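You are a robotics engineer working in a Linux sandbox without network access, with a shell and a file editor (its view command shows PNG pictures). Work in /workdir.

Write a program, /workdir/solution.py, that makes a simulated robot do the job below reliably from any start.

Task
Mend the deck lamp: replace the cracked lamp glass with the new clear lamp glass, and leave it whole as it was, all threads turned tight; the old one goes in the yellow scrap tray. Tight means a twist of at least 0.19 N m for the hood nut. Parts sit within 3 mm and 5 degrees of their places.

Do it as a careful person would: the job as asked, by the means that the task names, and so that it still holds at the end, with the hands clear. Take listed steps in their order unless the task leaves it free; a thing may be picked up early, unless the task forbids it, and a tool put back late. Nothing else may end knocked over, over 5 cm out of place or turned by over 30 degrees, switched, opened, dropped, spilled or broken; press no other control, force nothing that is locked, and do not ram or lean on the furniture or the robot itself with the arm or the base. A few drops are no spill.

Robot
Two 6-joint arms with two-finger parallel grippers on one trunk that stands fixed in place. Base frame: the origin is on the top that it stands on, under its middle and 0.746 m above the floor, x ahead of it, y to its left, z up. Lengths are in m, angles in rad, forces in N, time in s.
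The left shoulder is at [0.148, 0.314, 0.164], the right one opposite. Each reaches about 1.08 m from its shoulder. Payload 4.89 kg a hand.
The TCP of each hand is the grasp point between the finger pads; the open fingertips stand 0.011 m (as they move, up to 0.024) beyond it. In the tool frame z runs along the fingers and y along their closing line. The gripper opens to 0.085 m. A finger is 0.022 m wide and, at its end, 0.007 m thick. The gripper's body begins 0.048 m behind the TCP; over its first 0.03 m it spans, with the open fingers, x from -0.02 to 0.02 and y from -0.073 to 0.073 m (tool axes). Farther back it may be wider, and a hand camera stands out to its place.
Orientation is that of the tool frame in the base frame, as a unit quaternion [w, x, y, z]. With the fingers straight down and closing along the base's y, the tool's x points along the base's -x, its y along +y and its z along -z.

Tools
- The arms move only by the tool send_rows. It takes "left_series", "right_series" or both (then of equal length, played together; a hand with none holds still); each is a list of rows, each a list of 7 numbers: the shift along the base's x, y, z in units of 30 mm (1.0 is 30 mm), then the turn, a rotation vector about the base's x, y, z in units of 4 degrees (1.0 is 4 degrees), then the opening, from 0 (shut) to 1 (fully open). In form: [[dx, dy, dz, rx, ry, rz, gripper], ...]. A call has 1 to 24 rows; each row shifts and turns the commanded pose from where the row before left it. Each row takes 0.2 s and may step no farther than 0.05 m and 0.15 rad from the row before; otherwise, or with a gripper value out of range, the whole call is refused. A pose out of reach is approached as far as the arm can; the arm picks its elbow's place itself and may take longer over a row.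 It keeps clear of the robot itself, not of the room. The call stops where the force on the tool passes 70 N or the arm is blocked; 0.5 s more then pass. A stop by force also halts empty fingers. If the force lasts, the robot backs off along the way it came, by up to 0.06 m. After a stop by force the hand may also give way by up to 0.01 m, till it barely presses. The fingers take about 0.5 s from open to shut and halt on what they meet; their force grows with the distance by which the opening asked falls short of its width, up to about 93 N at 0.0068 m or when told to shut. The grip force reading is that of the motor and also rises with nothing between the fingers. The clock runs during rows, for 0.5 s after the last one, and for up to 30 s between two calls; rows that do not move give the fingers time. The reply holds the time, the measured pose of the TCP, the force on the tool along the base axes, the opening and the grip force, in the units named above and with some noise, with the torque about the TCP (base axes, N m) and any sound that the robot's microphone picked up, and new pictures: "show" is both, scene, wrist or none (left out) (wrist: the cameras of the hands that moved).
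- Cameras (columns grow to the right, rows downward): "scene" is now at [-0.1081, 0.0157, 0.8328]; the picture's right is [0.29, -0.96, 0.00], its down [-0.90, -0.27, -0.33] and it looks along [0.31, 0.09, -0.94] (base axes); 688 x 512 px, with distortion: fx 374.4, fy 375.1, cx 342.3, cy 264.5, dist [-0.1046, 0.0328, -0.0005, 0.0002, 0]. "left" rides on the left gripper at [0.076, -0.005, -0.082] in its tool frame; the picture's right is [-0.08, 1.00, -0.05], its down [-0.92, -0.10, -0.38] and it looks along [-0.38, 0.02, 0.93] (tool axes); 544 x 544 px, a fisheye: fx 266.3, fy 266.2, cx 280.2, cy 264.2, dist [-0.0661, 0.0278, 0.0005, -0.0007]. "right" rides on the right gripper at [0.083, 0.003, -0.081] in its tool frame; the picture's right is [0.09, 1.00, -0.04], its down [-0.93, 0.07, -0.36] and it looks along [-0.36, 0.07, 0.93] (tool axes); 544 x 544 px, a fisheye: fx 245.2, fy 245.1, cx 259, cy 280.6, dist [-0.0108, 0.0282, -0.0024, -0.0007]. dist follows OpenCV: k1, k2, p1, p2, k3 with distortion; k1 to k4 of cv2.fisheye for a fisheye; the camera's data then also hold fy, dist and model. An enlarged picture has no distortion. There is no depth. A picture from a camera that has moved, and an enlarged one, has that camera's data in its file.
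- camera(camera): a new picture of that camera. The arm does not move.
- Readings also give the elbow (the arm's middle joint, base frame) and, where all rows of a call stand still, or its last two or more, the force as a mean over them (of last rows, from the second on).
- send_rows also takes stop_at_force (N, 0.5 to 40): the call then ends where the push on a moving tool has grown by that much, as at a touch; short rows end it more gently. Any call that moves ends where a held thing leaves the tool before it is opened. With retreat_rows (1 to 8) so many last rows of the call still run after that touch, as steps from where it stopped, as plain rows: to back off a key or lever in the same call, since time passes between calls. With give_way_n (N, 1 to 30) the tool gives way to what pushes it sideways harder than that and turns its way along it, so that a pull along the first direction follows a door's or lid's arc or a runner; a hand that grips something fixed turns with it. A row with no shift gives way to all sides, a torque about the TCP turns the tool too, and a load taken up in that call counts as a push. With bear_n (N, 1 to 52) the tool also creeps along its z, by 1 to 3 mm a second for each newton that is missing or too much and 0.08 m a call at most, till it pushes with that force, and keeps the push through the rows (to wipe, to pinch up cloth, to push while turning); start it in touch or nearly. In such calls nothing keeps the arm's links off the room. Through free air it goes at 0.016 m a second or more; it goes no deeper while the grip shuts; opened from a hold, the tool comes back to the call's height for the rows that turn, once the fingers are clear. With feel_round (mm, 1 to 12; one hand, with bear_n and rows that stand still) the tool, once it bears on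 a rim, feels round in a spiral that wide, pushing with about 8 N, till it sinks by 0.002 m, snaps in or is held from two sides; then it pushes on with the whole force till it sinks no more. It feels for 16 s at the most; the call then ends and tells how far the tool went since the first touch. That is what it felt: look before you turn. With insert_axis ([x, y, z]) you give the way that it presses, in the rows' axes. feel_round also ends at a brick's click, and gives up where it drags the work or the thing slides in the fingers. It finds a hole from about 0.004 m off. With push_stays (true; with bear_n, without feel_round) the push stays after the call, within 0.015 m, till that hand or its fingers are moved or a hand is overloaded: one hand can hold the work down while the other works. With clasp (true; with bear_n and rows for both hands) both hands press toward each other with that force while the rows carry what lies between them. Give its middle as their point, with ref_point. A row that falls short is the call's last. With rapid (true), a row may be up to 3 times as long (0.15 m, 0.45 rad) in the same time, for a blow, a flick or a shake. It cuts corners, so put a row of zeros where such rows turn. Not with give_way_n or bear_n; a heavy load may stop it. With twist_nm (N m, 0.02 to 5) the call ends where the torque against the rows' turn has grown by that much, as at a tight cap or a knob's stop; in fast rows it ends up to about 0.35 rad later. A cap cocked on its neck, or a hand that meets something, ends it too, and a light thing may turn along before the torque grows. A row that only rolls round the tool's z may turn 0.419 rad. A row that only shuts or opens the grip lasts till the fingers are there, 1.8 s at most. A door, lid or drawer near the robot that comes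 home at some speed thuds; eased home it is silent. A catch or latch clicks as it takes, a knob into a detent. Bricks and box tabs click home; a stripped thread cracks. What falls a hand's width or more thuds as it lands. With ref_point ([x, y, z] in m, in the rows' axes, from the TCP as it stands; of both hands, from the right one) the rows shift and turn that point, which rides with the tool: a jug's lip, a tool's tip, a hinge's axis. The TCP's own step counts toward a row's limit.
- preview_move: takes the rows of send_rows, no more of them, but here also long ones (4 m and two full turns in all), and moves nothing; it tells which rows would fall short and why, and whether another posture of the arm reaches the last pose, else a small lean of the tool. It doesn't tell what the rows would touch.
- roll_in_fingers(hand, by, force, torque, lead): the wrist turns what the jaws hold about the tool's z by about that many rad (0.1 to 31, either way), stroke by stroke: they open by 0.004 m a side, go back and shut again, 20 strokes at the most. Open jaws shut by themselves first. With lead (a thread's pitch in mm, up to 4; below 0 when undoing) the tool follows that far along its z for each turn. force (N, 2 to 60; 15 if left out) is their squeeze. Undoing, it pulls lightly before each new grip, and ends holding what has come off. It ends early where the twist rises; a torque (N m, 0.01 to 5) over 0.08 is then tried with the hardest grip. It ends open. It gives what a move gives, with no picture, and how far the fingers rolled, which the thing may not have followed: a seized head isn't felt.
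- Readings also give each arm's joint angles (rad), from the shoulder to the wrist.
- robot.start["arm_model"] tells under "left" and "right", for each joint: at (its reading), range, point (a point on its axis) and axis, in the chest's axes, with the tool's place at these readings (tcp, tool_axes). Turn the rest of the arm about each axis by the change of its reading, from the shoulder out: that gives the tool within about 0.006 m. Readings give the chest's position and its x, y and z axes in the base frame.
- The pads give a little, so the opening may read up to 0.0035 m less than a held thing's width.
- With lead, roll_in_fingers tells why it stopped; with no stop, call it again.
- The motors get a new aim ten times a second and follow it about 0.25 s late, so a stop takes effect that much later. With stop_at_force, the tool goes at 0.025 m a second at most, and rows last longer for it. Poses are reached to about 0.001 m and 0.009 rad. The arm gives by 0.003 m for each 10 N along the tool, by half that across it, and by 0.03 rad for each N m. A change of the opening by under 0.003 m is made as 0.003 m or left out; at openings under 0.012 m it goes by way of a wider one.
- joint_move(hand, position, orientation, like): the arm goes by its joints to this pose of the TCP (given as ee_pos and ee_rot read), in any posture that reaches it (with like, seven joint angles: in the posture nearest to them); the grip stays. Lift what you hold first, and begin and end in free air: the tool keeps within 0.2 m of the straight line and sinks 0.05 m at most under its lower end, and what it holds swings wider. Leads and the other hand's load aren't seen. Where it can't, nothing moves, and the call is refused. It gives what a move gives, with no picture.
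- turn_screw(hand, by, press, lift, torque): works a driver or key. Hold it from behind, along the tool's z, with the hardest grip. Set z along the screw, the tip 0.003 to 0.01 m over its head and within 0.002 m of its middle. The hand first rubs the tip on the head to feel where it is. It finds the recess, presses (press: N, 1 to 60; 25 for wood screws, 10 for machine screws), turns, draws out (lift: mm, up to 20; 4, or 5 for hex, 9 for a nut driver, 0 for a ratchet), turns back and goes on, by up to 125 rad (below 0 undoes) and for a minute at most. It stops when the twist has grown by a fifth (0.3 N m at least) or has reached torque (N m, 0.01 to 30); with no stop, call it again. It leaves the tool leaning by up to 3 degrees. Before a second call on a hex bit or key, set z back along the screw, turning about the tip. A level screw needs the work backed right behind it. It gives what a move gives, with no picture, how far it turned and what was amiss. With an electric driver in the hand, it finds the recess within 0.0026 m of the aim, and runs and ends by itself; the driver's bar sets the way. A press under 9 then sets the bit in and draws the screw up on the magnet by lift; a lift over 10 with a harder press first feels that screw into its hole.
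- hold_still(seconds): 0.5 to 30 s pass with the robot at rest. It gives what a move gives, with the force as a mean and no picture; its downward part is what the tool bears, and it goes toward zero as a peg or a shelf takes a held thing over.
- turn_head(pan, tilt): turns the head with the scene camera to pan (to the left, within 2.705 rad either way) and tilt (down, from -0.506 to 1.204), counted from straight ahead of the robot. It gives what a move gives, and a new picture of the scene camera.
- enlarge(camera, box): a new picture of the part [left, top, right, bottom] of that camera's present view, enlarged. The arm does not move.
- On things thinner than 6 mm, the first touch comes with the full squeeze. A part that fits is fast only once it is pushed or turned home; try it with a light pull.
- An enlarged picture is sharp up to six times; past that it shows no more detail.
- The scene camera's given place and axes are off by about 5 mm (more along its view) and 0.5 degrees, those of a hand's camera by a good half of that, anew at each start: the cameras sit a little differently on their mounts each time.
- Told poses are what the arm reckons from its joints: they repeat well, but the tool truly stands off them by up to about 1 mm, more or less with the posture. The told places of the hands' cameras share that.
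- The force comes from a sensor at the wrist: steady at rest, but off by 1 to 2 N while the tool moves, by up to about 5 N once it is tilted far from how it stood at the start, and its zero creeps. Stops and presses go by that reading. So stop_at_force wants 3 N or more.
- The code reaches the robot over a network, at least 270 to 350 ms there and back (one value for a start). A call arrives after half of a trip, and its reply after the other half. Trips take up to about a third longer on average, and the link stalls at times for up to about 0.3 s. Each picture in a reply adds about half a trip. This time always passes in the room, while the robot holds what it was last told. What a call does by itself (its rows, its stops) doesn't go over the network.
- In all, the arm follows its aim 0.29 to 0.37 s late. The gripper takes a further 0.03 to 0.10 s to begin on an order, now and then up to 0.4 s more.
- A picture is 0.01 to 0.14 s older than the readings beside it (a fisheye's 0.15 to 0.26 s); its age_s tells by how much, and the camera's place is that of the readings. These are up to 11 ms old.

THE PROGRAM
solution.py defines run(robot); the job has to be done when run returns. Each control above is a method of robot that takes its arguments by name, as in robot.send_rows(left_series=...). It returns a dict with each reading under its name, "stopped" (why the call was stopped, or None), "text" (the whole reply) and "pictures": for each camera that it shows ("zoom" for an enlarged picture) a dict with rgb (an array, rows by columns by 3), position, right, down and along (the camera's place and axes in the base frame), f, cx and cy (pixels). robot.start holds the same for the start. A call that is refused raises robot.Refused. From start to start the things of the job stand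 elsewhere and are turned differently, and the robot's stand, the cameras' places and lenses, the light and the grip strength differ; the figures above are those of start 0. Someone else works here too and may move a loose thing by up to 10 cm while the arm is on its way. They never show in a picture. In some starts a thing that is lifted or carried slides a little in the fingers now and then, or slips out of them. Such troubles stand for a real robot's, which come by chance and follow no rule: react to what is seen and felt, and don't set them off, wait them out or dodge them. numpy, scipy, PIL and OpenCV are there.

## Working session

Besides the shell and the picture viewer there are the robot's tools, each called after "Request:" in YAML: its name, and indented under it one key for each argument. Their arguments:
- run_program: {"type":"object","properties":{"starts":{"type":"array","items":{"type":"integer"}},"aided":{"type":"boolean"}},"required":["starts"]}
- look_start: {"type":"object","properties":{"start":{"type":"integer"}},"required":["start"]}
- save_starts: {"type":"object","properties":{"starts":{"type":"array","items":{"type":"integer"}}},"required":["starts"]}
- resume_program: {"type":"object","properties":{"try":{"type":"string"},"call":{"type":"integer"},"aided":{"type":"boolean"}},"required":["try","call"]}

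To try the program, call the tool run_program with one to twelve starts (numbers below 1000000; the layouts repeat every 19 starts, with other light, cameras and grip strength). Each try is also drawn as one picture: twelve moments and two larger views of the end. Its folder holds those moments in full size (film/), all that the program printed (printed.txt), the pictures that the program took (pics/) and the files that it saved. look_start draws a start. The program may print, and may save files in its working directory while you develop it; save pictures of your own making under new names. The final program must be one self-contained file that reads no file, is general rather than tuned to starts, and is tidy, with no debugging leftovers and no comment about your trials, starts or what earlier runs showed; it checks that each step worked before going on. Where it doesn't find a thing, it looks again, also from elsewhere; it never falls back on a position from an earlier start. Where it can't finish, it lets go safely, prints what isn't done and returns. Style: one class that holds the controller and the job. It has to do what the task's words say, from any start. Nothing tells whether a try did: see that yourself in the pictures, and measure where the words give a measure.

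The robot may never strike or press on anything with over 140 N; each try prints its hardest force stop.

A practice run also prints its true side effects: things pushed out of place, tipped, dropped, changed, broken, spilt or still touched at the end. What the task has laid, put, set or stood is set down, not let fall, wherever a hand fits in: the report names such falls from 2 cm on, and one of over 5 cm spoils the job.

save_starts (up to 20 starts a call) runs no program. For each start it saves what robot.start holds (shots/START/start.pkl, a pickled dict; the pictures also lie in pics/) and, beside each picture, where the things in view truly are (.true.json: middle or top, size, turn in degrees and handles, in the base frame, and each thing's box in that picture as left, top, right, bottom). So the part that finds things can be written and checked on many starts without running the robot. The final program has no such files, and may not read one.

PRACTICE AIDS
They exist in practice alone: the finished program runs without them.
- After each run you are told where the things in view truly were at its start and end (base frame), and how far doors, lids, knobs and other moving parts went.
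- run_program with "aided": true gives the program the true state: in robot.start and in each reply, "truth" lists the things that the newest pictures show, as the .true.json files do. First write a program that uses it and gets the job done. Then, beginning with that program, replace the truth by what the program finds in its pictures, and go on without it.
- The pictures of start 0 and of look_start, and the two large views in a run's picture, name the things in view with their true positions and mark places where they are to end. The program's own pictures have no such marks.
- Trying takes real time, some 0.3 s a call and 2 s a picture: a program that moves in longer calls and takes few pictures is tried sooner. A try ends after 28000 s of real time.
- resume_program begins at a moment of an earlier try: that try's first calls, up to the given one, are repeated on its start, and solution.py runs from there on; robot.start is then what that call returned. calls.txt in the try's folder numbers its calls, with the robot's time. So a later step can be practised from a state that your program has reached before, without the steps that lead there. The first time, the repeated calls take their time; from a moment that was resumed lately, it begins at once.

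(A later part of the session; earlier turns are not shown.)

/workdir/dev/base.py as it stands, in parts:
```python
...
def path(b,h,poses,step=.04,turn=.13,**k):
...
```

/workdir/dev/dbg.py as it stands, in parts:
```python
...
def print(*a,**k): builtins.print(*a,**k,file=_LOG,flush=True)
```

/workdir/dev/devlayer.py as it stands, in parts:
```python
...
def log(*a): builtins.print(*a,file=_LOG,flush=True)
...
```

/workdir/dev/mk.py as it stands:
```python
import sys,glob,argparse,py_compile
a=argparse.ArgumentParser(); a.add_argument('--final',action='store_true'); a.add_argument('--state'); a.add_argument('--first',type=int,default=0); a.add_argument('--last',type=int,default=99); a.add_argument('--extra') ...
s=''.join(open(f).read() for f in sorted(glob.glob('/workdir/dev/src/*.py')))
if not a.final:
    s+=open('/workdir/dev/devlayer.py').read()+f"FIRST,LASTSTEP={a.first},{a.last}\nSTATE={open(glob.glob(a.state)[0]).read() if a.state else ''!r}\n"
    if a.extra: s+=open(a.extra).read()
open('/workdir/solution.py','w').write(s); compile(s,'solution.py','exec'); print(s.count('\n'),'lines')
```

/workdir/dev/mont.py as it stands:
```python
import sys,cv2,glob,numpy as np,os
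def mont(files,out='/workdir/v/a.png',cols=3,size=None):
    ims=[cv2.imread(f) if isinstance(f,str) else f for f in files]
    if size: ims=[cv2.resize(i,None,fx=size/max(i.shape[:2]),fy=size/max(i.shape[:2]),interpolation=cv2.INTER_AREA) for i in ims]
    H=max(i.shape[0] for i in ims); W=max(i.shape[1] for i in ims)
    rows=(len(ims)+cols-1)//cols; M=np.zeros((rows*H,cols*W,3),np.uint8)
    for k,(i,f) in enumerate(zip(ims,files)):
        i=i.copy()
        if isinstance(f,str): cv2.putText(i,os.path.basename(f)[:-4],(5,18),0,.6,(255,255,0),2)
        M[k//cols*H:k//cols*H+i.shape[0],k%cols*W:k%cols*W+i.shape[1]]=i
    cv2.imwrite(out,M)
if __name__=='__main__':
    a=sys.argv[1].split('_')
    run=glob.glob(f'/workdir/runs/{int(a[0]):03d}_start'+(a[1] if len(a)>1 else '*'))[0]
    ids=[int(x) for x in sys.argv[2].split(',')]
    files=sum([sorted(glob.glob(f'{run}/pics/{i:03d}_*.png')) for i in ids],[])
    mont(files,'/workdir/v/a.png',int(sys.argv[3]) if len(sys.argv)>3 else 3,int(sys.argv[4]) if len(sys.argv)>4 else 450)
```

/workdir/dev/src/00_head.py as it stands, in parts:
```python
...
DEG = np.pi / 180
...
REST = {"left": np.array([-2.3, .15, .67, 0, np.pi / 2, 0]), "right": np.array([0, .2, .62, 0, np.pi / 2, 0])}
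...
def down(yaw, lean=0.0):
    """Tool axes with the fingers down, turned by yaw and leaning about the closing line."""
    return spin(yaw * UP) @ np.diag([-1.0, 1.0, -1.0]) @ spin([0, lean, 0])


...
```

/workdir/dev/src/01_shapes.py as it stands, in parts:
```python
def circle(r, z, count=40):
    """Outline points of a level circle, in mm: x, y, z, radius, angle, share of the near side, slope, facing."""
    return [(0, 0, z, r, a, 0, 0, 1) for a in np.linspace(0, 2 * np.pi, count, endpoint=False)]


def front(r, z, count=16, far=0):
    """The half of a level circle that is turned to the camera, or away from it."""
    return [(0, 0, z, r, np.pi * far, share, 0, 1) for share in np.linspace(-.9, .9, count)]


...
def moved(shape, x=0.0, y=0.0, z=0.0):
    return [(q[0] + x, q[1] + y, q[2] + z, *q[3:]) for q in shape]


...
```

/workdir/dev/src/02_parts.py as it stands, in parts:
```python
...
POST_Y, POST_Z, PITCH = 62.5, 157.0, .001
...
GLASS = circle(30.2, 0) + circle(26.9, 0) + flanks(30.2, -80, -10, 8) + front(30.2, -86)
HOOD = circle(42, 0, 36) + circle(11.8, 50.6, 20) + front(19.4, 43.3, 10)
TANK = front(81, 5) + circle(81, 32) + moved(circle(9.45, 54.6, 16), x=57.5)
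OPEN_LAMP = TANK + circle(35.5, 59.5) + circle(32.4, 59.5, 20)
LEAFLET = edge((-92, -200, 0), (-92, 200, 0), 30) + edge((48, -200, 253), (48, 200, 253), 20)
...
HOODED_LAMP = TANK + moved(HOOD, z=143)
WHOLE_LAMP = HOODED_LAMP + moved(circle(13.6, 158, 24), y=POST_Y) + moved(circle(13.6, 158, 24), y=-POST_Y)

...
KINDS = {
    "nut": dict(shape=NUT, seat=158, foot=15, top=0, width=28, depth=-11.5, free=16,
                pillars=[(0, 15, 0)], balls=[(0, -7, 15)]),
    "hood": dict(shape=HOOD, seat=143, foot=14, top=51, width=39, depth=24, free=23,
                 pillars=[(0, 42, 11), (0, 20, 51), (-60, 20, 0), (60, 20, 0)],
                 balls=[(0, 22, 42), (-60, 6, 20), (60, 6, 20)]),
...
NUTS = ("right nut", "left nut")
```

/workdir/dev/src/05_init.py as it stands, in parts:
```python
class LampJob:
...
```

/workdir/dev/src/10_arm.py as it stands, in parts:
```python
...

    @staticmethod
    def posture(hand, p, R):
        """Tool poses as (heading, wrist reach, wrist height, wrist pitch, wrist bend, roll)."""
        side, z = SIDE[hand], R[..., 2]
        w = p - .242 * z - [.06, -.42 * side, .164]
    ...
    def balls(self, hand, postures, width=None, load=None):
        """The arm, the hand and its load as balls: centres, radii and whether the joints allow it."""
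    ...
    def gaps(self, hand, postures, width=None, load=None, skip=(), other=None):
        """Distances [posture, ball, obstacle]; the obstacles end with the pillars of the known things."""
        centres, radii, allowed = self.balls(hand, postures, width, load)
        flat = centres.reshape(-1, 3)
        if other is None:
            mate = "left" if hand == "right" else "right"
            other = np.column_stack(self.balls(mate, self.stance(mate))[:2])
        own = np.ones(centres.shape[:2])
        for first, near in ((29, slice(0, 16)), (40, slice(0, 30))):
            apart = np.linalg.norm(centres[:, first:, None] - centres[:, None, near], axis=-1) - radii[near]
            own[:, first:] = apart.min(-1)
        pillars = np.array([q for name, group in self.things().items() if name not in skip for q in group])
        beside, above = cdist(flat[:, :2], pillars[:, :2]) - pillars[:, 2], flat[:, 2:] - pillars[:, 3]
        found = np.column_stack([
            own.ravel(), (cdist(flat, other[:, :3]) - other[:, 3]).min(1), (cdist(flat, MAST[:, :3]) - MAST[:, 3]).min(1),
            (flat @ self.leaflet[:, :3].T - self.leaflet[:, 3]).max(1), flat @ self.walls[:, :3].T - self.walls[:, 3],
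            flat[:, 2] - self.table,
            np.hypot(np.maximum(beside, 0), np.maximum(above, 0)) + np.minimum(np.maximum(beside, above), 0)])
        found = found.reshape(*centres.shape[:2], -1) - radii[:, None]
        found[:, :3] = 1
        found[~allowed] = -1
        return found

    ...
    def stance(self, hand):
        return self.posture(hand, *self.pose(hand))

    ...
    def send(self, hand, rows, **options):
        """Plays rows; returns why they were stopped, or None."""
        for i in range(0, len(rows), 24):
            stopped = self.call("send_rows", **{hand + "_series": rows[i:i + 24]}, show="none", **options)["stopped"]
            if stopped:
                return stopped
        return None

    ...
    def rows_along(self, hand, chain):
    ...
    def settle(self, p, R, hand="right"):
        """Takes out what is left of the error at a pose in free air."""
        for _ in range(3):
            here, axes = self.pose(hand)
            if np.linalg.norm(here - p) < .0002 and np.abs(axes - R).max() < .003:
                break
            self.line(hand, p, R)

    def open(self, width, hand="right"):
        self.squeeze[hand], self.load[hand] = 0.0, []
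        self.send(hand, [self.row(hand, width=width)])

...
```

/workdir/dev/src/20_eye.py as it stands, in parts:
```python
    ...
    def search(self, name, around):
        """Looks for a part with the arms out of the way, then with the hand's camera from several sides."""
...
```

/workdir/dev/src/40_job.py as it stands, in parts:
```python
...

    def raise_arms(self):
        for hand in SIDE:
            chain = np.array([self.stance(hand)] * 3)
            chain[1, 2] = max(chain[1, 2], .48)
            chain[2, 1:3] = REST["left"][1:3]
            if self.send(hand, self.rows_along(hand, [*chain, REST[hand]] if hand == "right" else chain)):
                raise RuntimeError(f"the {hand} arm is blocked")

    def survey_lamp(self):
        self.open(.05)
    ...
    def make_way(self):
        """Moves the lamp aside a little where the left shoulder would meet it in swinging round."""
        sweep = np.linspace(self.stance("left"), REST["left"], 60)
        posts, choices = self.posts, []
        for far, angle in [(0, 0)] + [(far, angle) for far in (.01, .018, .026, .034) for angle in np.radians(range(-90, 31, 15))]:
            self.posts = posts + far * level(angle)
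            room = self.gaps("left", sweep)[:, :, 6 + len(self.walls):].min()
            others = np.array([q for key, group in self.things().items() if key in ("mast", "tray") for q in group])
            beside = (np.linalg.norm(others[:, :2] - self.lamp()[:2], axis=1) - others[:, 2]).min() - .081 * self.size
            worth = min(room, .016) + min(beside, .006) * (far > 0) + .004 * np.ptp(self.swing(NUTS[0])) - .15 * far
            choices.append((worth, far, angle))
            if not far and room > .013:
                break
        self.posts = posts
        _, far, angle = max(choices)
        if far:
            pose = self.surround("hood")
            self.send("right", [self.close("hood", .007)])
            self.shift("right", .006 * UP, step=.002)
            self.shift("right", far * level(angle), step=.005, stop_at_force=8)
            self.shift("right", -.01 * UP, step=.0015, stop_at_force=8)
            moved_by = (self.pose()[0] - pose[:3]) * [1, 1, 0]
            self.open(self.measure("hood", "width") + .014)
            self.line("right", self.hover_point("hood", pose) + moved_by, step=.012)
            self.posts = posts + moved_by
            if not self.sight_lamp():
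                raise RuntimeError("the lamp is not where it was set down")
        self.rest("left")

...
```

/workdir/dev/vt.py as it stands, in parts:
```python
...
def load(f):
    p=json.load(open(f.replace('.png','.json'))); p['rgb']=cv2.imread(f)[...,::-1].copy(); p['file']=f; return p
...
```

View /workdir/runs/023_start2/film.png

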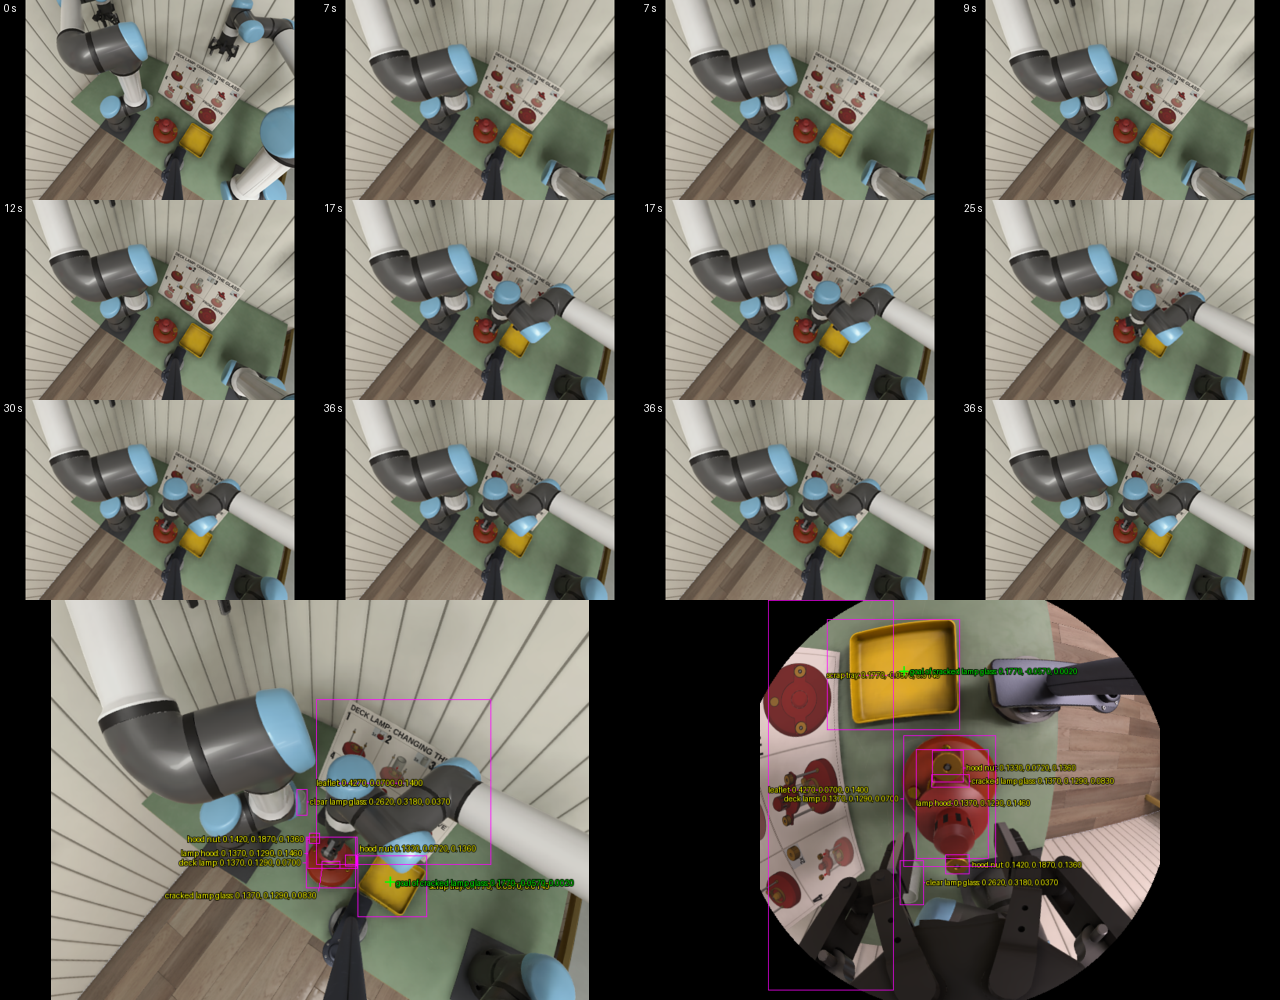

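```bash
cd /workdir/dev; sed -n 1,4p ../runs/023_start2/log.txt; cat > ol.py <<'E'
"""offline helper: load a state dump + poses"""
import pickle,base64,zlib,glob,numpy as np,sys
src=''.join(open(f).read() for f in sorted(glob.glob('/workdir/dev/src/*.py')))
exec(src)
np.set_printoptions(precision=4, suppress=True, linewidth=170)
class FR: pass
def job(state=None,start=0):
    r=FR(); r.start=pickle.load(open(f'/workdir/shots/{start}/start.pkl','rb')); j=LampJob(r); j.now=dict(j.now)
    if state: j.__dict__.update(pickle.loads(zlib.decompress(base64.b64decode(open(glob.glob(state)[0]).read()))))
    return j
def setpose(j,hand,p,R):
    x,y,z,w=Rotation.from_matrix(R).as_quat(); j.now[hand+'_ee_pos']=np.array(p); j.now[hand+'_ee_rot']=[w,x,y,z]
E
python3 - <<'E'
import sys; sys.path.insert(0,'/workdir/dev')
from ol import *
import re
for s,rp,ry in((0,[64.9,93.5,229.3],91.9),(2,[135.9,109.2,210.4],86.2)):
    j=job(f'/workdir/runs/023_start{s}/state_*fail.b64')
    l=open(f'/workdir/runs/023_start{s}/log.txt').read().split('\n')[1]; lp=np.array(re.search(r'p\[(.*?)\]',l)[1].split(),float)/1000
    setpose(j,'left',lp,down(0)); setpose(j,'right',np.array(rp)/1000,down(ry*DEG))
    print(j.stance('left'),j.stance('right'))
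    a,ra,_=j.balls('right',j.stance('right')); b,rb,_=j.balls('left',j.stance('left'))
    D=cdist(a,b)-ra[:,None]-rb; 
    for k in np.argsort(D.ravel())[:5]:
        i,m=np.unravel_index(k,D.shape); print(i,m,D[i,m].round(3),a[i],b[m])
E
```

```text
=== 0 raise the arms
1 [3] raise_arms l p[321.8 527.9 592.0] y-0.0  F[ 0.2 -0.1 -0.1] T0.0 w85.1 g0 
2 [7] raise_arms r p[359.6 -285.9 541.8] y0.0 [-0.2  0.2] F[-0.4  0.1 -0.8] T-0.01 w85.1 g0 
=== 1 find the lamp
[ 0.6935  0.1497  0.6703 -0.      1.5708 -0.6935] [ 1.2973  0.3957  0.3073 -0.      1.5708 -0.3067]
35 14 0.051 [0.0649 0.0935 0.4913] [0.0549 0.2363 0.5218]
35 18 0.053 [0.0649 0.0935 0.4913] [0.0445 0.2251 0.5665]
35 13 0.058 [0.0649 0.0935 0.4913] [0.0666 0.246  0.477 ]
35 15 0.059 [0.0649 0.0935 0.4913] [0.0432 0.2266 0.5665]
36 13 0.059 [0.0649 0.0935 0.4526] [0.0666 0.246  0.477 ]
[ 0.8839  0.1495  0.67   -0.      1.5708 -0.8839] [ 1.175   0.4175  0.2884 -0.      1.5708 -0.3295]
35 13 0.051 [0.1359 0.1092 0.4724] [0.0992 0.2501 0.4769]
35 14 0.051 [0.1359 0.1092 0.4724] [0.0895 0.2384 0.5216]
36 13 0.057 [0.1359 0.1092 0.4337] [0.0992 0.2501 0.4769]
35 18 0.059 [0.1359 0.1092 0.4724] [0.0814 0.2253 0.5663]
44 10 0.059 [0.1389 0.1541 0.3304] [0.1281 0.2854 0.3428]
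```

```bash
cd /workdir/dev; cat > fm.py <<'E'
import sys,glob
from mont import mont
a=sys.argv[1].split('_'); run=f'/workdir/runs/{int(a[0]):03d}_start{a[1]}'
mont([f'{run}/f{int(i):04d}.jpg' for i in sys.argv[2].split(',')],'/workdir/v/a.png',int(sys.argv[3]) if len(sys.argv)>3 else 3,int(sys.argv[4]) if len(sys.argv)>4 else 450)
E
python3 fm.py 23_16 5,30,37,43,8,17
```

```text
(no output)
```

View /workdir/v/a.png

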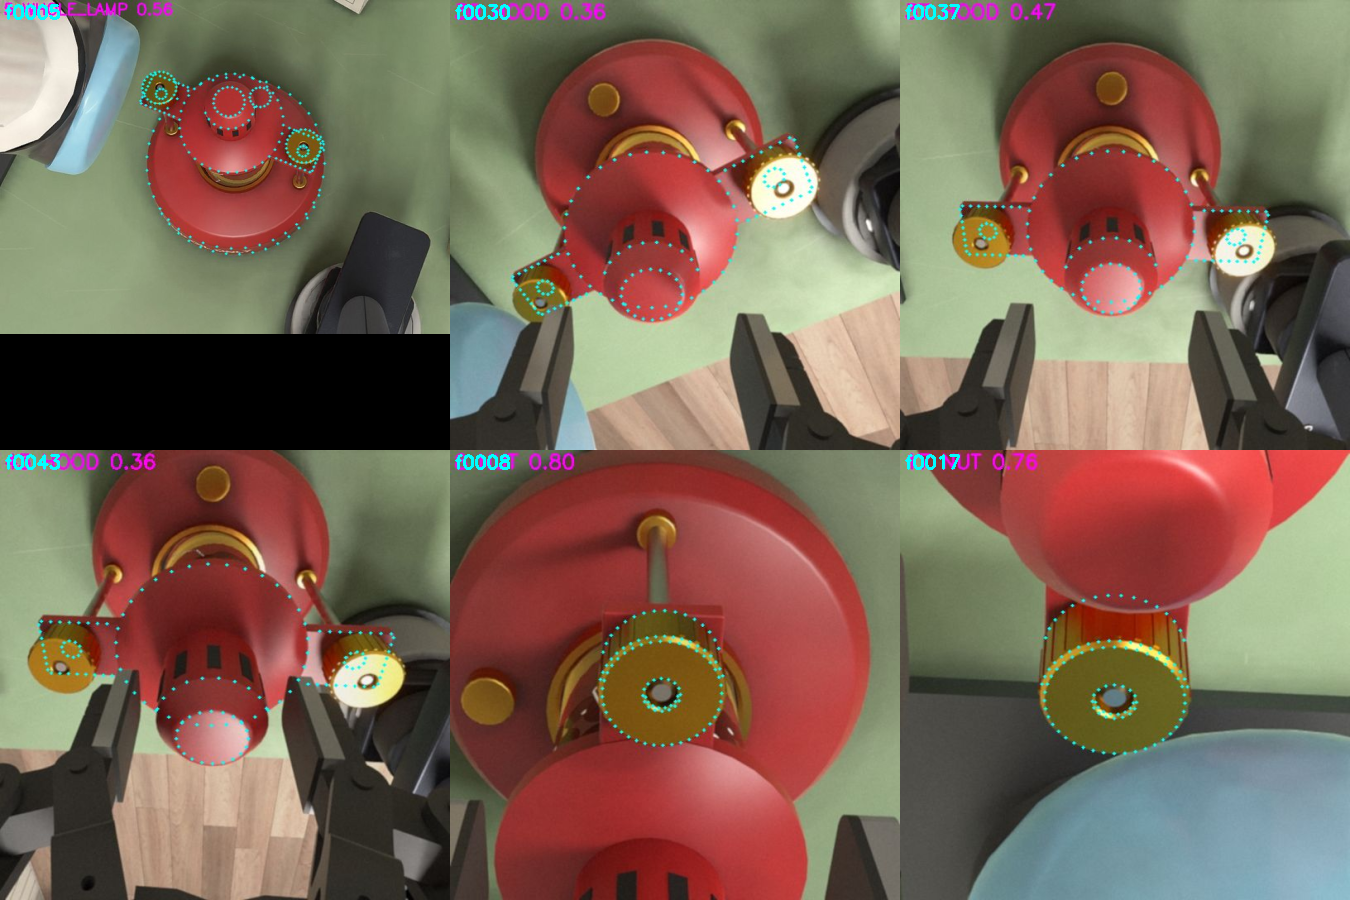

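```bash
cd /workdir/dev; cat > ed.py <<'E'
import glob
def rep(a,b,n=1):
    hits=[f for f in sorted(glob.glob('/workdir/dev/src/*.py'))+['/workdir/dev/devlayer.py'] if a in open(f).read()]
    total=sum(open(f).read().count(a) for f in hits)
    assert total==n,(total,a)
    for f in hits:
        s=open(f).read(); open(f,'w').write(s.replace(a,b))
def meth(name,new):
    """replace a whole method"""
    import re
    for f in sorted(glob.glob('/workdir/dev/src/*.py')):
        s=open(f).read(); m=re.search(r'^    def '+name+r'\(.*?(?=^    def |^    @|^    # ---|^def |\Z)',s,re.S|re.M)
        if m:
            old=m[0]; tail=old[len(old.rstrip('\n')):]
            open(f,'w').write(s[:m.start()]+(new.strip('\n')+tail if new else '')+s[m.end():]); return
    raise KeyError(name)
E
python3 - <<'E'
from ed import *
rep("""HOOD = circle(42, 0, 36) + circle(11.8, 50.6, 20) + front(19.4, 43.3, 10)
""","""HOOD = circle(42, 0, 36) + circle(11.8, 50.6, 20) + front(19.4, 43.3, 10)
NUTTED_HOOD = HOOD + moved(circle(13.6, 15, 24), y=POST_Y) + moved(circle(13.6, 15, 24), y=-POST_Y)
""")
rep("WHOLE_LAMP = HOODED_LAMP + moved(circle(13.6, 158, 24), y=POST_Y) + moved(circle(13.6, 158, 24), y=-POST_Y)","WHOLE_LAMP = TANK + moved(NUTTED_HOOD, z=143)")
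rep("""    @staticmethod
    def shape(name):
        return KINDS[name.split()[-1]]["shape"]
""","""    def shape(self, name):
        return NUTTED_HOOD if name == "hood" and self.fitted >= set(NUTS) else KINDS[name.split()[-1]]["shape"]
""")
rep("""        found[:, :3] = 1
""","""        found[:, :40, 1] -= .04
        found[:, :3] = 1
""")
meth('raise_arms','''
    def raise_arms(self):
        for hand, goal in (("left", [1.4, .1, .78, 0, np.pi / 2, 0]), ("right", REST["right"])):
            chain = np.array([self.stance(hand)] * 3 + [goal])
            chain[1, 2] = max(chain[1, 2], .48)
            chain[2, 1:3] = goal[1:3]
            if self.send(hand, self.rows_along(hand, chain)):
                raise RuntimeError(f"the {hand} arm is blocked")
''')
rep("if not far and room > .013:","if not far and room > .009:")
rep("np.linalg.norm(here - p) < .0002 and np.abs(axes - R).max() < .003","np.linalg.norm((here - p) * [1, 1, .4]) < .0004 and np.abs(axes - R).max() < .005")
E
python3 mk.py
```

```text
1292 lines
```

Request:
run_program:
  starts: [0,2,10,4]
  aided: true

```text
start 0: the program ran to its end; ended at 93 s after 44 calls; force stops 0; side effects: none; picture: runs/024_start0/film.png
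truly, at the start (base frame, m): clear lamp glass middle [0.023, 0.291, 0.032], turned -46.0 degrees; lamp hood middle [0.023, 0.153, 0.136], turned -83.0 degrees; hood nut middle [0.017, 0.207, 0.126], turned -83.0 degrees; hood nut middle [0.03, 0.098, 0.126], turned -83.0 degrees; cracked lamp glass middle [0.023, 0.153, 0.076], turned -83.0 degrees; yellow scrap tray top [0.171, -0.118, -0.002], turned -91.0 degrees; leaflet middle [0.356, 0.245, 0.119], turned -85.0 degrees
truly, at the end (base frame, m): clear lamp glass middle [0.023, 0.291, 0.032], turned -46.0 degrees; lamp hood middle [0.047, 0.129, 0.136], turned -83.0 degrees; hood nut middle [0.041, 0.184, 0.126], turned -83.0 degrees; hood nut middle [0.053, 0.075, 0.126], turned -83.0 degrees; cracked lamp glass middle [0.047, 0.129, 0.076], turned -83.0 degrees; yellow scrap tray top [0.171, -0.118, -0.002], turned -91.0 degrees; deck lamp middle [0.047, 0.129, 0.063], turned -83.0 degrees; leaflet middle [0.356, 0.245, 0.119], turned -85.0 degrees; scrap tray middle [0.171, -0.118, 0.009], turned -91.0 degrees
Stopped: there is no clear way for the left arm. Not done: swing the left arm aside; find the tray and the clear glass; hold the lamp; take off the right nut; take off the left nut; take off the hood; take off the cracked glass; see the cracked glass in the tray; put on the clear glass; put on the hood; hold the lamp again; screw on the right nut; screw on the left nut; take the hands away.

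start 2: the program ran to its end; ended at 74 s after 35 calls; force stops 0; side effects: none; picture: runs/024_start2/film.png
truly, at the start (base frame, m): clear lamp glass middle [0.262, 0.318, 0.037], turned -65.0 degrees; lamp hood middle [0.137, 0.129, 0.146], turned -94.0 degrees; hood nut middle [0.142, 0.187, 0.136], turned -94.0 degrees; hood nut middle [0.133, 0.072, 0.136], turned -94.0 degrees; cracked lamp glass middle [0.137, 0.129, 0.083], turned -94.0 degrees; yellow scrap tray top [0.177, -0.057, 0.002], turned -97.0 degrees; leaflet middle [0.427, 0.07, 0.14], turned -102.0 degrees
truly, at the end (base frame, m): clear lamp glass middle [0.262, 0.318, 0.037], turned -65.0 degrees; lamp hood middle [0.137, 0.129, 0.146], turned -94.0 degrees; hood nut middle [0.142, 0.187, 0.136], turned -94.0 degrees; hood nut middle [0.133, 0.072, 0.136], turned -94.0 degrees; cracked lamp glass middle [0.137, 0.129, 0.083], turned -94.0 degrees; yellow scrap tray top [0.177, -0.057, 0.002], turned -97.0 degrees
Stopped: the left hand cannot hold the lamp. Not done: hold the lamp; take off the right nut; take off the left nut; take off the hood; take off the cracked glass; see the cracked glass in the tray; put on the clear glass; put on the hood; hold the lamp again; screw on the right nut; screw on the left nut; take the hands away.

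start 10: the program ran to its end; ended at 525 s after 223 calls; force stops 0; side effects: none; picture: runs/024_start10/film.png
truly, at the start (base frame, m): clear lamp glass middle [0.237, 0.158, 0.037], turned -116.0 degrees; lamp hood middle [0.151, 0.033, 0.14], turned -96.0 degrees; hood nut middle [0.156, 0.087, 0.13], turned -96.0 degrees; hood nut middle [0.145, -0.022, 0.13], turned -96.0 degrees; cracked lamp glass middle [0.151, 0.033, 0.08], turned -96.0 degrees; yellow scrap tray top [0.109, -0.202, 0.003], turned -128.0 degrees; leaflet middle [0.437, 0.025, 0.129], turned -107.0 degrees
truly, at the end (base frame, m): clear lamp glass middle [0.237, 0.158, 0.037], turned -116.0 degrees; lamp hood middle [0.424, -0.304, 0.027], turned -119.0 degrees; hood nut middle [0.312, -0.321, 0.006], turned -24.0 degrees; hood nut middle [0.296, -0.257, 0.006], turned 51.0 degrees; cracked lamp glass middle [0.156, 0.045, 0.08], turned -81.0 degrees; yellow scrap tray top [0.109, -0.202, 0.003], turned -128.0 degrees; deck lamp middle [0.156, 0.044, 0.067], turned -82.0 degrees; scrap tray middle [0.109, -0.202, 0.014], turned -128.0 degrees; leaflet middle [0.437, 0.025, 0.129], turned -107.0 degrees
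Stopped: the tray is out of reach. Not done: take off the cracked glass; see the cracked glass in the tray; put on the clear glass; put on the hood; hold the lamp again; screw on the right nut; screw on the left nut; take the hands away.

start 4: the program ran to its end; ended at 122 s after 55 calls; force stops 0; side effects: none; picture: runs/024_start4/film.png
truly, at the start (base frame, m): clear lamp glass middle [0.187, 0.347, 0.041], turned -91.0 degrees; lamp hood middle [0.145, 0.147, 0.159], turned -91.0 degrees; hood nut middle [0.146, 0.209, 0.148], turned -91.0 degrees; hood nut middle [0.145, 0.085, 0.148], turned -91.0 degrees; cracked lamp glass middle [0.145, 0.147, 0.091], turned -91.0 degrees; yellow scrap tray top [0.142, -0.143, 0.003], turned -91.0 degrees; leaflet middle [0.444, 0.144, 0.122], turned -91.0 degrees
truly, at the end (base frame, m): clear lamp glass middle [0.202, 0.462, 0.041], turned -46.0 degrees; lamp hood middle [0.158, 0.129, 0.159], turned -93.0 degrees; hood nut middle [0.161, 0.192, 0.148], turned -93.0 degrees; hood nut middle [0.155, 0.067, 0.148], turned -93.0 degrees; cracked lamp glass middle [0.157, 0.13, 0.091], turned -92.0 degrees; yellow scrap tray top [0.142, -0.143, 0.003], turned -91.0 degrees
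Stopped: the left hand cannot hold the lamp. Not done: hold the lamp; take off the right nut; take off the left nut; take off the hood; take off the cracked glass; see the cracked glass in the tray; put on the clear glass; put on the hood; hold the lamp again; screw on the right nut; screw on the left nut; take the hands away.
```

```bash
cd /workdir/runs; cut -c1-250 024_start0/log.txt | grep -v '^    ' | sed -n '/=== 2/,$p'; echo; cut -c1-220 024_start2/log.txt | grep -v '^    '| sed -n '/=== 2/,$p'; echo; cut -c1-200 024_start4/log.txt | sed -n '1,3p;/=== 2/,$p'
```

```text
=== 2 swing the left arm aside
26 [50] make_way.surround.open r p[359.2 -286.3 542.4] y-0.1 [-0.3  0.1] F[-0.3  0.3  0.4] T-0.01 w47.2 g0 
27 [55] make_way.surround.travel r p[286.2 -18.9 359.8] y101.8 [-0.2 -0. ] F[ 0.4 -0.6  0.8] T0.0 w47.2 g0 
28 [60] make_way.surround.travel r p[23.7 153.2 207.9] y-173.6 [0.1 0.2] F[ 0.9 -0.3  0.7] T0.01 w47.2 g0 
29   FIND NUTTED_HOOD r ok 0.71 [23.6 153.4 119.8] a[6.3 0.0 0.0] s0.877 d[0.2 0.1 -0.2] 
30 [62] make_way.surround.travel r p[23.7 153.3 198.5] y-173.7 [-0.5  0.1] F[ 0.3 -0.1  0.8] T0.01 w47.2 g0 
31 [64] make_way.surround.line.shift r p[24.0 153.4 164.3] y-173.7 [ 0.  -0.3] F[ 0.4 -0.1  1. ] T0.0 w47.2 g0 
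32 [65] surround.settle.line.shift r p[23.0 152.9 164.4] y-173.7 [-0.   0.2] F[0.3 0.  0.8] T-0.01 w47.2 g0 
33 [66] surround.settle.line.shift r p[23.9 154.1 164.2] y-173.7 [-0.   0.2] F[ 0.  -0.4  0.7] T0.0 w47.2 g0 
34 [67] surround.settle.line.shift r p[24.0 153.3 164.0] y-173.2 [ 0.1 -0.2] F[-0.1 -0.3  0.5] T0.0 w47.2 g0 
35   FIND NUTTED_HOOD r ok 0.56 [23.4 153.3 119.4] a[6.2 0.0 0.0] s0.877 d[-0.2 -0.1 -0.3] 
36 [69] make_way r p[23.4 152.7 164.6] y-173.2 [ 0.1 -0.2] F[ 0.3 -1.   2.1] T0.02 w33.9 g72 
37 [71] make_way.shift r p[23.8 153.4 166.4] y-173.2 [ 0.  -0.3] F[ 0.  -0.5 -9.9] T0.0 w33.9 g72 
38 [73] make_way.shift r p[47.1 129.6 169.6] y-173.2 [ 0.1 -0.2] F[ -0.4  -0.1 -10.1] T-0.01 w33.9 g72 
39 [75] make_way.shift r p[46.8 129.4 164.7] y-173.2 [ 0.1 -0.2] F[-0.1 -0.6 -8.4] T-0.02 w33.9 g72 stopped in row 7 (right hand): the force on the tool changed by as muc
40 [76] make_way.open r p[47.2 129.1 164.7] y-173.2 [ 0.1 -0.2] F[-0.1 -0.3 -1.6] T0.0 w48.8 g0 
41 [78] make_way.line.shift r p[46.9 129.4 206.2] y-173.2 [ 0.1 -0.2] F[-0.1 -0.4 -0.1] T-0.03 w48.8 g1 
42   FIND WHOLE_LAMP r ok 0.70 [47.4 129.9 -5.4] a[6.4 0.0 0.0] s0.877 d[0.6 0.5 0.0] err[0.4 0.9 0.2] y-83 t0
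  NOROUTE left 0.018 [-2.3     0.15    0.67   -0.      1.5708 -0.    ] [(np.float64(0.0509), (5, 3)), (np.float64(0.0977), (41, 0))] {'mast': 1, 'tank': 1, 'fittings': 2, 'posts': 2, 'cracked glass': 1, 'hood': 4, 'left nut': 1, 'right nut': 1, 'tray
  NOROUTE left 0.008 [-2.3     0.15    0.67   -0.      1.5708 -0.    ] [(np.float64(0.0509), (5, 3)), (np.float64(0.0977), (41, 0))] {'mast': 1, 'tank': 1, 'fittings': 2, 'posts': 2, 'cracked glass': 1, 'hood': 4, 'left nut': 1, 'right nut': 1, 'tray
Traceback (most recent call last):
  File "solution.py", line 1211, in run
  File "solution.py", line 1282, in run
  File "solution.py", line 1128, in make_way
  File "solution.py", line 492, in rest
  File "solution.py", line 487, in travel
RuntimeError: there is no clear way for the left arm

43 [89] let_go.let_go.lift_hand.open r p[46.9 129.5 205.9] y-173.2 [ 0.1 -0.2] F[-0.1 -0.3  0. ] T-0.03 w56.6 g0 
44 [93] let_go.let_go.lift_hand.shift r p[46.8 129.2 266.1] y-173.2 [ 0.1 -0.2] F[-0.2 -0.2  0.4] T-0.02 w56.6 g0 

=== 2 swing the left arm aside
29 [63] make_way.rest.travel l p[-47.7 168.7 617.5] y-84.0  F[-0.2 -0.1  0.1] T0.02 w85.1 g0 
30 [65] make_way.rest.travel l p[-205.6 323.3 592.9] y-131.7  F[ 0.  -0.1  0.3] T0.0 w85.1 g0 
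=== 3 find the tray and the clear glass
  TRAY True ((178.78045654296875, -56.975608825683594), (153.2789764404297, 169.18112182617188), 83.6598129272461)
  LEAF [432.0 72.4 -2.8] a[-11.3 0.0 0.0] s1.135 0.9407848820420187
32   FIND GLASS s ok 0.69 [261.1 319.1 76.1] a[-4.6 0.0 0.0] s0.918 d[123.6 39.7 0.0] err[-0.9 1.1 -0.9] y-65 t0
33   FIND GLASS s ok 0.80 [260.9 318.6 76.1] a[-4.6 0.0 0.0] s0.918 d[-0.2 -0.5 0.0] err[-1.1 0.6 -0.9] y-65 t0
=== 4 hold the lamp
Traceback (most recent call last):
  File "solution.py", line 1211, in run
  File "solution.py", line 1282, in run
  File "solution.py", line 745, in hold_lamp
RuntimeError: the left hand cannot hold the lamp

34 [70] let_go.let_go.lift_hand.open r p[359.5 -285.9 542.0] y-0.2 [0.  0.1] F[-0.1  0.  -0.5] T-0.01 w58.5 g0 
35 [74] let_go.let_go.lift_hand.shift r p[359.9 -286.0 601.7] y-0.2 [0.  0.1] F[ 0.4  0.1 -0.5] T-0.01 w58.5 g0 

=== 0 raise the arms
1 [6] raise_arms l p[245.1 574.3 701.6] y73.6  F[ 0.5  0.1 -0.3] T0.0 w85.2 g0 
   >> the left upper arm leant on something, up to 9 N
=== 2 swing the left arm aside
29 [60] make_way.surround.open r p[360.0 -285.9 542.5] y0.1 [-0.   0.1] F[-0.1  0.6  0.1] T0.0 w53.1 g0 
30 [66] make_way.surround.travel r p[309.4 -8.3 348.2] y111.9 [-0.1 -0.2] F[ 0.6 -0.5  0.3] T0.0 w53.1 g0 
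31 [69] make_way.surround.travel r p[149.0 145.8 234.1] y177.3 [-0.  -0.1] F[ 0.  -0.2  0.1] T0.0 w53.1 g0 
32   FIND NUTTED_HOOD r ok 0.76 [149.0 145.4 140.6] a[-3.0 0.0 0.0] s1.002 d[0.6 -0.0 0.0] 
33 [71] make_way.surround.travel r p[149.3 145.7 226.0] y177.3 [-0.1  0. ] F[0.1 0.  0.6] T0.01 w53.1 g0 
34 [74] make_way.surround.line.shift r p[149.2 145.7 187.9] y176.7 [-0.1  0. ] F[-0.1  0.1  0.5] T0.0 w53.1 g0 
35 [75] surround.settle.line.shift r p[149.2 145.6 188.0] y176.7 [-0.1  0. ] F[0.2 0.  0.4] T0.0 w53.1 g0 
36 [76] surround.settle.line.shift r p[148.2 145.2 187.0] y177.3 [-0.1  0. ] F[0.5 0.3 0.3] T0.0 w53.1 g0 
37 [77] surround.settle.line.shift r p[149.3 144.5 186.8] y177.1 [0.5 0.1] F[ 0.1 -0.4  0.4] T0.0 w53.1 g0 
38   FIND NUTTED_HOOD r ok 0.62 [148.7 145.5 140.3] a[-3.0 0.0 0.0] s1.002 d[-0.3 0.1 -0.4] 
39 [79] make_way r p[149.2 144.6 187.3] y177.1 [0.5 0.1] F[0.2 0.  0.9] T-0.01 w38.7 g38 
40 [81] make_way.shift r p[148.6 144.9 188.7] y177.1 [0.5 0.1] F[  0.6   0.2 -13.7] T0.0 w38.7 g38 
41 [83] make_way.shift r p[158.5 129.0 193.0] y177.1 [0.5 0.1] F[  0.   -0.3 -13.7] T0.0 w38.7 g38 
42 [86] make_way.shift r p[158.6 128.6 187.4] y177.1 [0.5 0.1] F[ -0.1  -0.4 -12.3] T0.02 w38.7 g38 stopped in row 7 (right hand): the force on the tool changed by as muc
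43 [87] make_way.open r p[158.7 128.8 187.5] y177.1 [0.5 0.1] F[ 0.5  0.  -3.1] T-0.01 w53.7 g0 
44 [89] make_way.line.shift r p[158.5 128.6 233.7] y177.1 [0.5 0.1] F[ 0.9  0.1 -0.1] T-0.01 w53.7 g0 
45   FIND WHOLE_LAMP r ok 0.70 [158.3 129.2 -2.8] a[-2.9 0.0 0.0] s1.002 d[-0.1 0.7 0.0] err[0.3 0.2 -0.4] y-93 t0
  NOROUTE left 0.018 [-2.3     0.15    0.67   -0.      1.5708 -0.    ] [(np.float64(0.0741), (41, 0)), (np.float64(0.0977), (41, 0))] {'mast': 1, 'tank': 1, 'fittings': 2, 'posts': 2, 'cracked glass':
46 [100] make_way.rest.travel l p[-48.4 168.3 670.0] y-83.8  F[ 0.  -0.1 -0.1] T-0.02 w85.2 g0 
47 [103] make_way.rest.travel l p[-206.5 323.2 591.5] y-131.7  F[0.1 0.6 0.7] T-0.01 w85.2 g0 
=== 3 find the tray and the clear glass
48 [109] survey_table.rest.travel r p[362.9 -153.1 440.3] y58.8 [0.3 0.2] F[ 0.7  0.1 -0.3] T0.0 w53.7 g0 
49 [112] survey_table.rest.travel r p[359.8 -285.7 542.7] y-0.2 [ 0.5 -0.1] F[0.5 0.2 0. ] T-0.01 w53.7 g0 
  TRAY True ((144.0, -146.0), (140.0, 176.0), 90.0)
  LEAF [450.4 146.7 -2.8] a[-0.3 0.0 0.0] s0.993 0.7967707249532691
51   FIND GLASS s NONE 0.19 [57.2 394.7 83.4] a[-2.9 0.0 0.0] s1.002 d[-101.1 115.5 0.0] err[-144.8 -67.3 -0.6] y-46 t0
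52   FIND GLASS s ok 0.86 [201.4 464.8 83.4] a[-2.9 0.0 0.0] s1.002 d[43.2 35.6 0.0] err[-0.6 2.8 -0.6] y-46 t0
53   FIND GLASS s ok 0.93 [201.4 464.5 83.4] a[-2.9 0.0 0.0] s1.002 d[-0.1 -0.3 0.0] err[-0.6 2.5 -0.6] y-46 t0
=== 4 hold the lamp
Traceback (most recent call last):
  File "solution.py", line 1211, in run
    step()
    ~~~~^^
  File "solution.py", line 1282, in run
    def run(): log(f'=== {i} {t}'); self.dump(f's{i}'); s()
                                                        ~^^
  File "solution.py", line 745, in hold_lamp
    raise RuntimeError("the left hand cannot hold the lamp")
RuntimeError: the left hand cannot hold the lamp

54 [118] let_go.let_go.lift_hand.open r p[360.0 -285.7 543.4] y-0.1 [ 0.2 -0.1] F[0.5 0.  0.1] T-0.01 w61.5 g0 
55 [122] let_go.let_go.lift_hand.shift r p[359.8 -285.4 603.0] y-0.1 [ 0.5 -0.1] F[0.1 0.2 0.6] T0.0 w61.5 g0 
```

View /workdir/runs/024_start4/film.png

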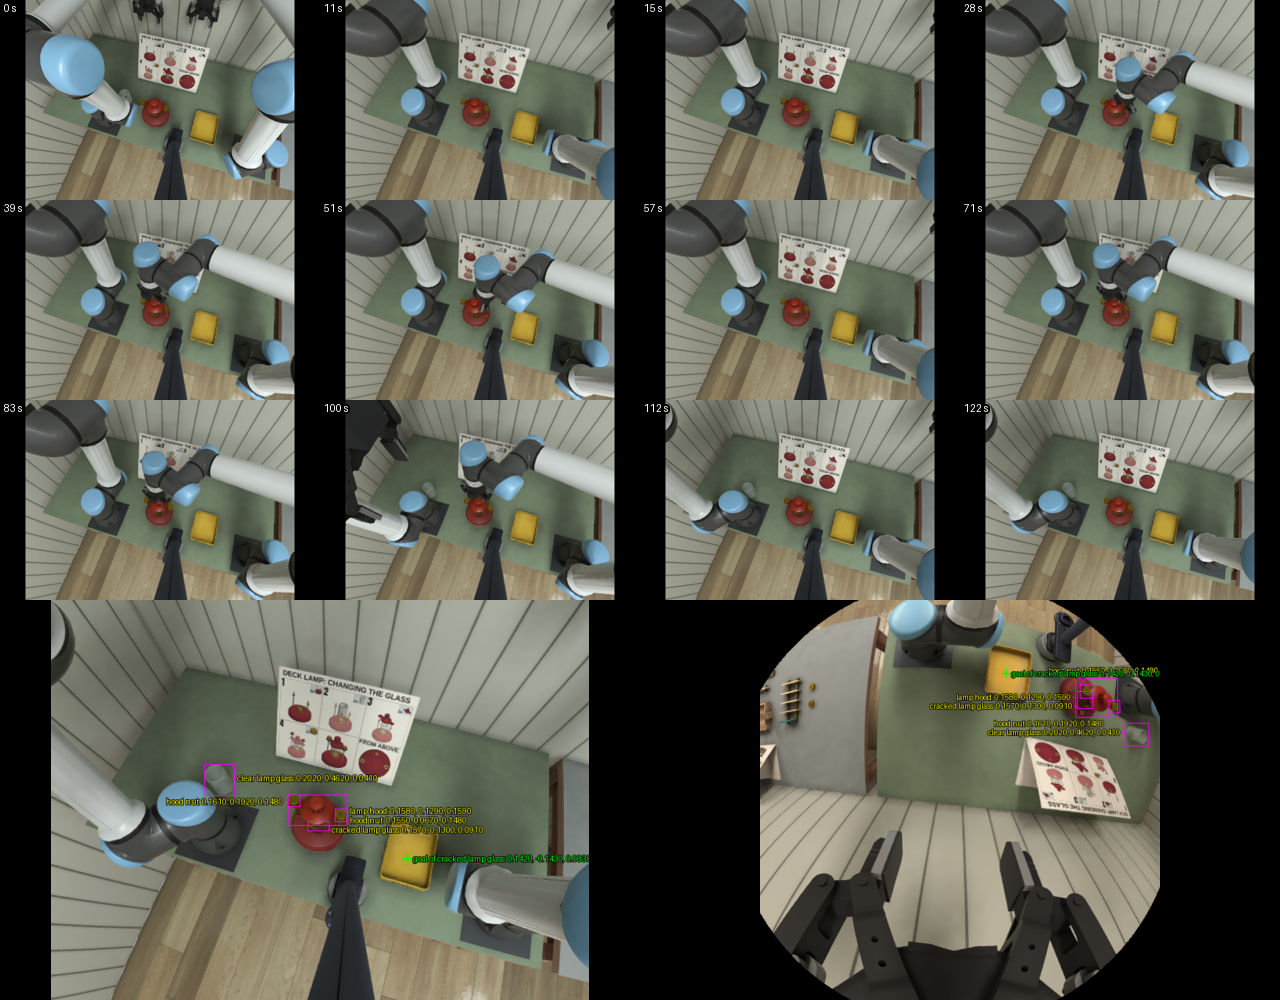

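```bash
cd /workdir/runs; ls 024_start4/pics | head -12; ls 024_start4/film; ls -d *start0; grep -l 'leant' */log.txt */printed.txt 2>/dev/null; cd ../dev; python3 - <<'E'
from mont import *
import glob
f=sorted(glob.glob('/workdir/runs/024_start4/film/*'))
ims=[cv2.resize(cv2.imread(x)[130:400,60:420],None,fx=2,fy=2,interpolation=cv2.INTER_CUBIC) for x in (f[0],f[1],f[8],f[9])]
mont(ims,cols=2)
import pickle
for s in sorted(glob.glob('/workdir/shots/*/start.pkl'),key=lambda x:int(x.split('/')[3])):
    d=pickle.load(open(s,'rb')); print(s.split('/')[3],d['left_joint angles'][:4],d['right_joint angles'][:4])
E
```

```text
000_left.json
000_left.png
000_right.json
000_right.png
000_scene.json
000_scene.png
007_scene.json
007_scene.png
008_zoom.json
008_zoom.png
009_scene.json
009_scene.png
00_0s.png
01_11s.png
02_15s.png
03_28s.png
04_39s.png
05_51s.png
06_57s.png
07_71s.png
08_83s.png
09_100s.png
10_112s.png
11_122s.png
023_start0
024_start0
024_start4/log.txt
0 [-0.695, -0.429, 0.0, 1.862] [0.009, -0.073, 0.0, 1.833]
1 [-0.042, -0.698, 0.0, 1.868] [0.009, -0.072, 0.0, 1.833]
2 [-0.883, -0.126, 0.0, 1.621] [0.527, 0.4, 0.0, 1.148]
3 [-0.18, 0.031, 0.0, 1.567] [0.449, 0.305, 0.0, 1.222]
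4 [0.009, -0.087, 0.0, 1.712] [0.531, 0.403, 0.0, 1.138]
5 [-0.258, 0.098, 0.0, 1.396] [0.421, 0.031, 0.0, 1.48]
6 [0.009, -0.086, 0.0, 1.735] [0.745, 0.171, 0.0, 1.463]
7 [-0.349, 0.005, 0.0, 1.513] [0.009, -0.073, 0.0, 1.833]
8 [-0.086, -0.237, 0.0, 1.868] [0.485, 0.113, 0.0, 1.307]
10 [-0.003, 0.082, 0.0, 1.426] [0.398, 0.007, 0.0, 1.459]
11 [0.017, -0.145, 0.0, 1.663] [0.236, 0.072, 0.0, 1.583]
12 [0.009, -0.073, 0.0, 1.833] [0.663, 0.07, 0.0, 1.499]
13 [0.016, -0.658, 0.0, 1.883] [0.679, 0.337, 0.0, 1.258]
14 [-0.517, -0.326, 0.0, 1.936] [0.693, 0.106, 0.0, 1.515]
15 [0.25, -0.312, 0.0, 2.023] [0.009, -0.072, 0.0, 1.833]
16 [0.0, -0.499, 0.0, 2.4] [0.0, -0.501, 0.0, 2.4]
17 [-0.623, -0.822, 0.0, 1.986] [0.518, 0.389, 0.0, 1.124]
18 [-0.354, -0.672, 0.0, 1.929] [0.716, 0.148, 0.0, 1.244]
19 [-1.314, -0.234, 0.0, 1.881] [0.009, -0.082, 0.0, 1.758]
23 [0.017, -0.635, 0.0, 1.805] [0.705, 0.122, 0.0, 1.51]
32 [-0.002, -0.693, 0.0, 1.958] [0.73, 0.155, 0.0, 1.316]
35 [0.0, -0.499, 0.0, 2.4] [0.0, -0.501, 0.0, 2.4]
38 [-0.637, -0.393, 0.0, 1.855] [0.009, -0.073, 0.0, 1.833]
42 [0.009, -0.072, 0.0, 1.833] [0.752, 0.197, 0.0, 1.175]
```

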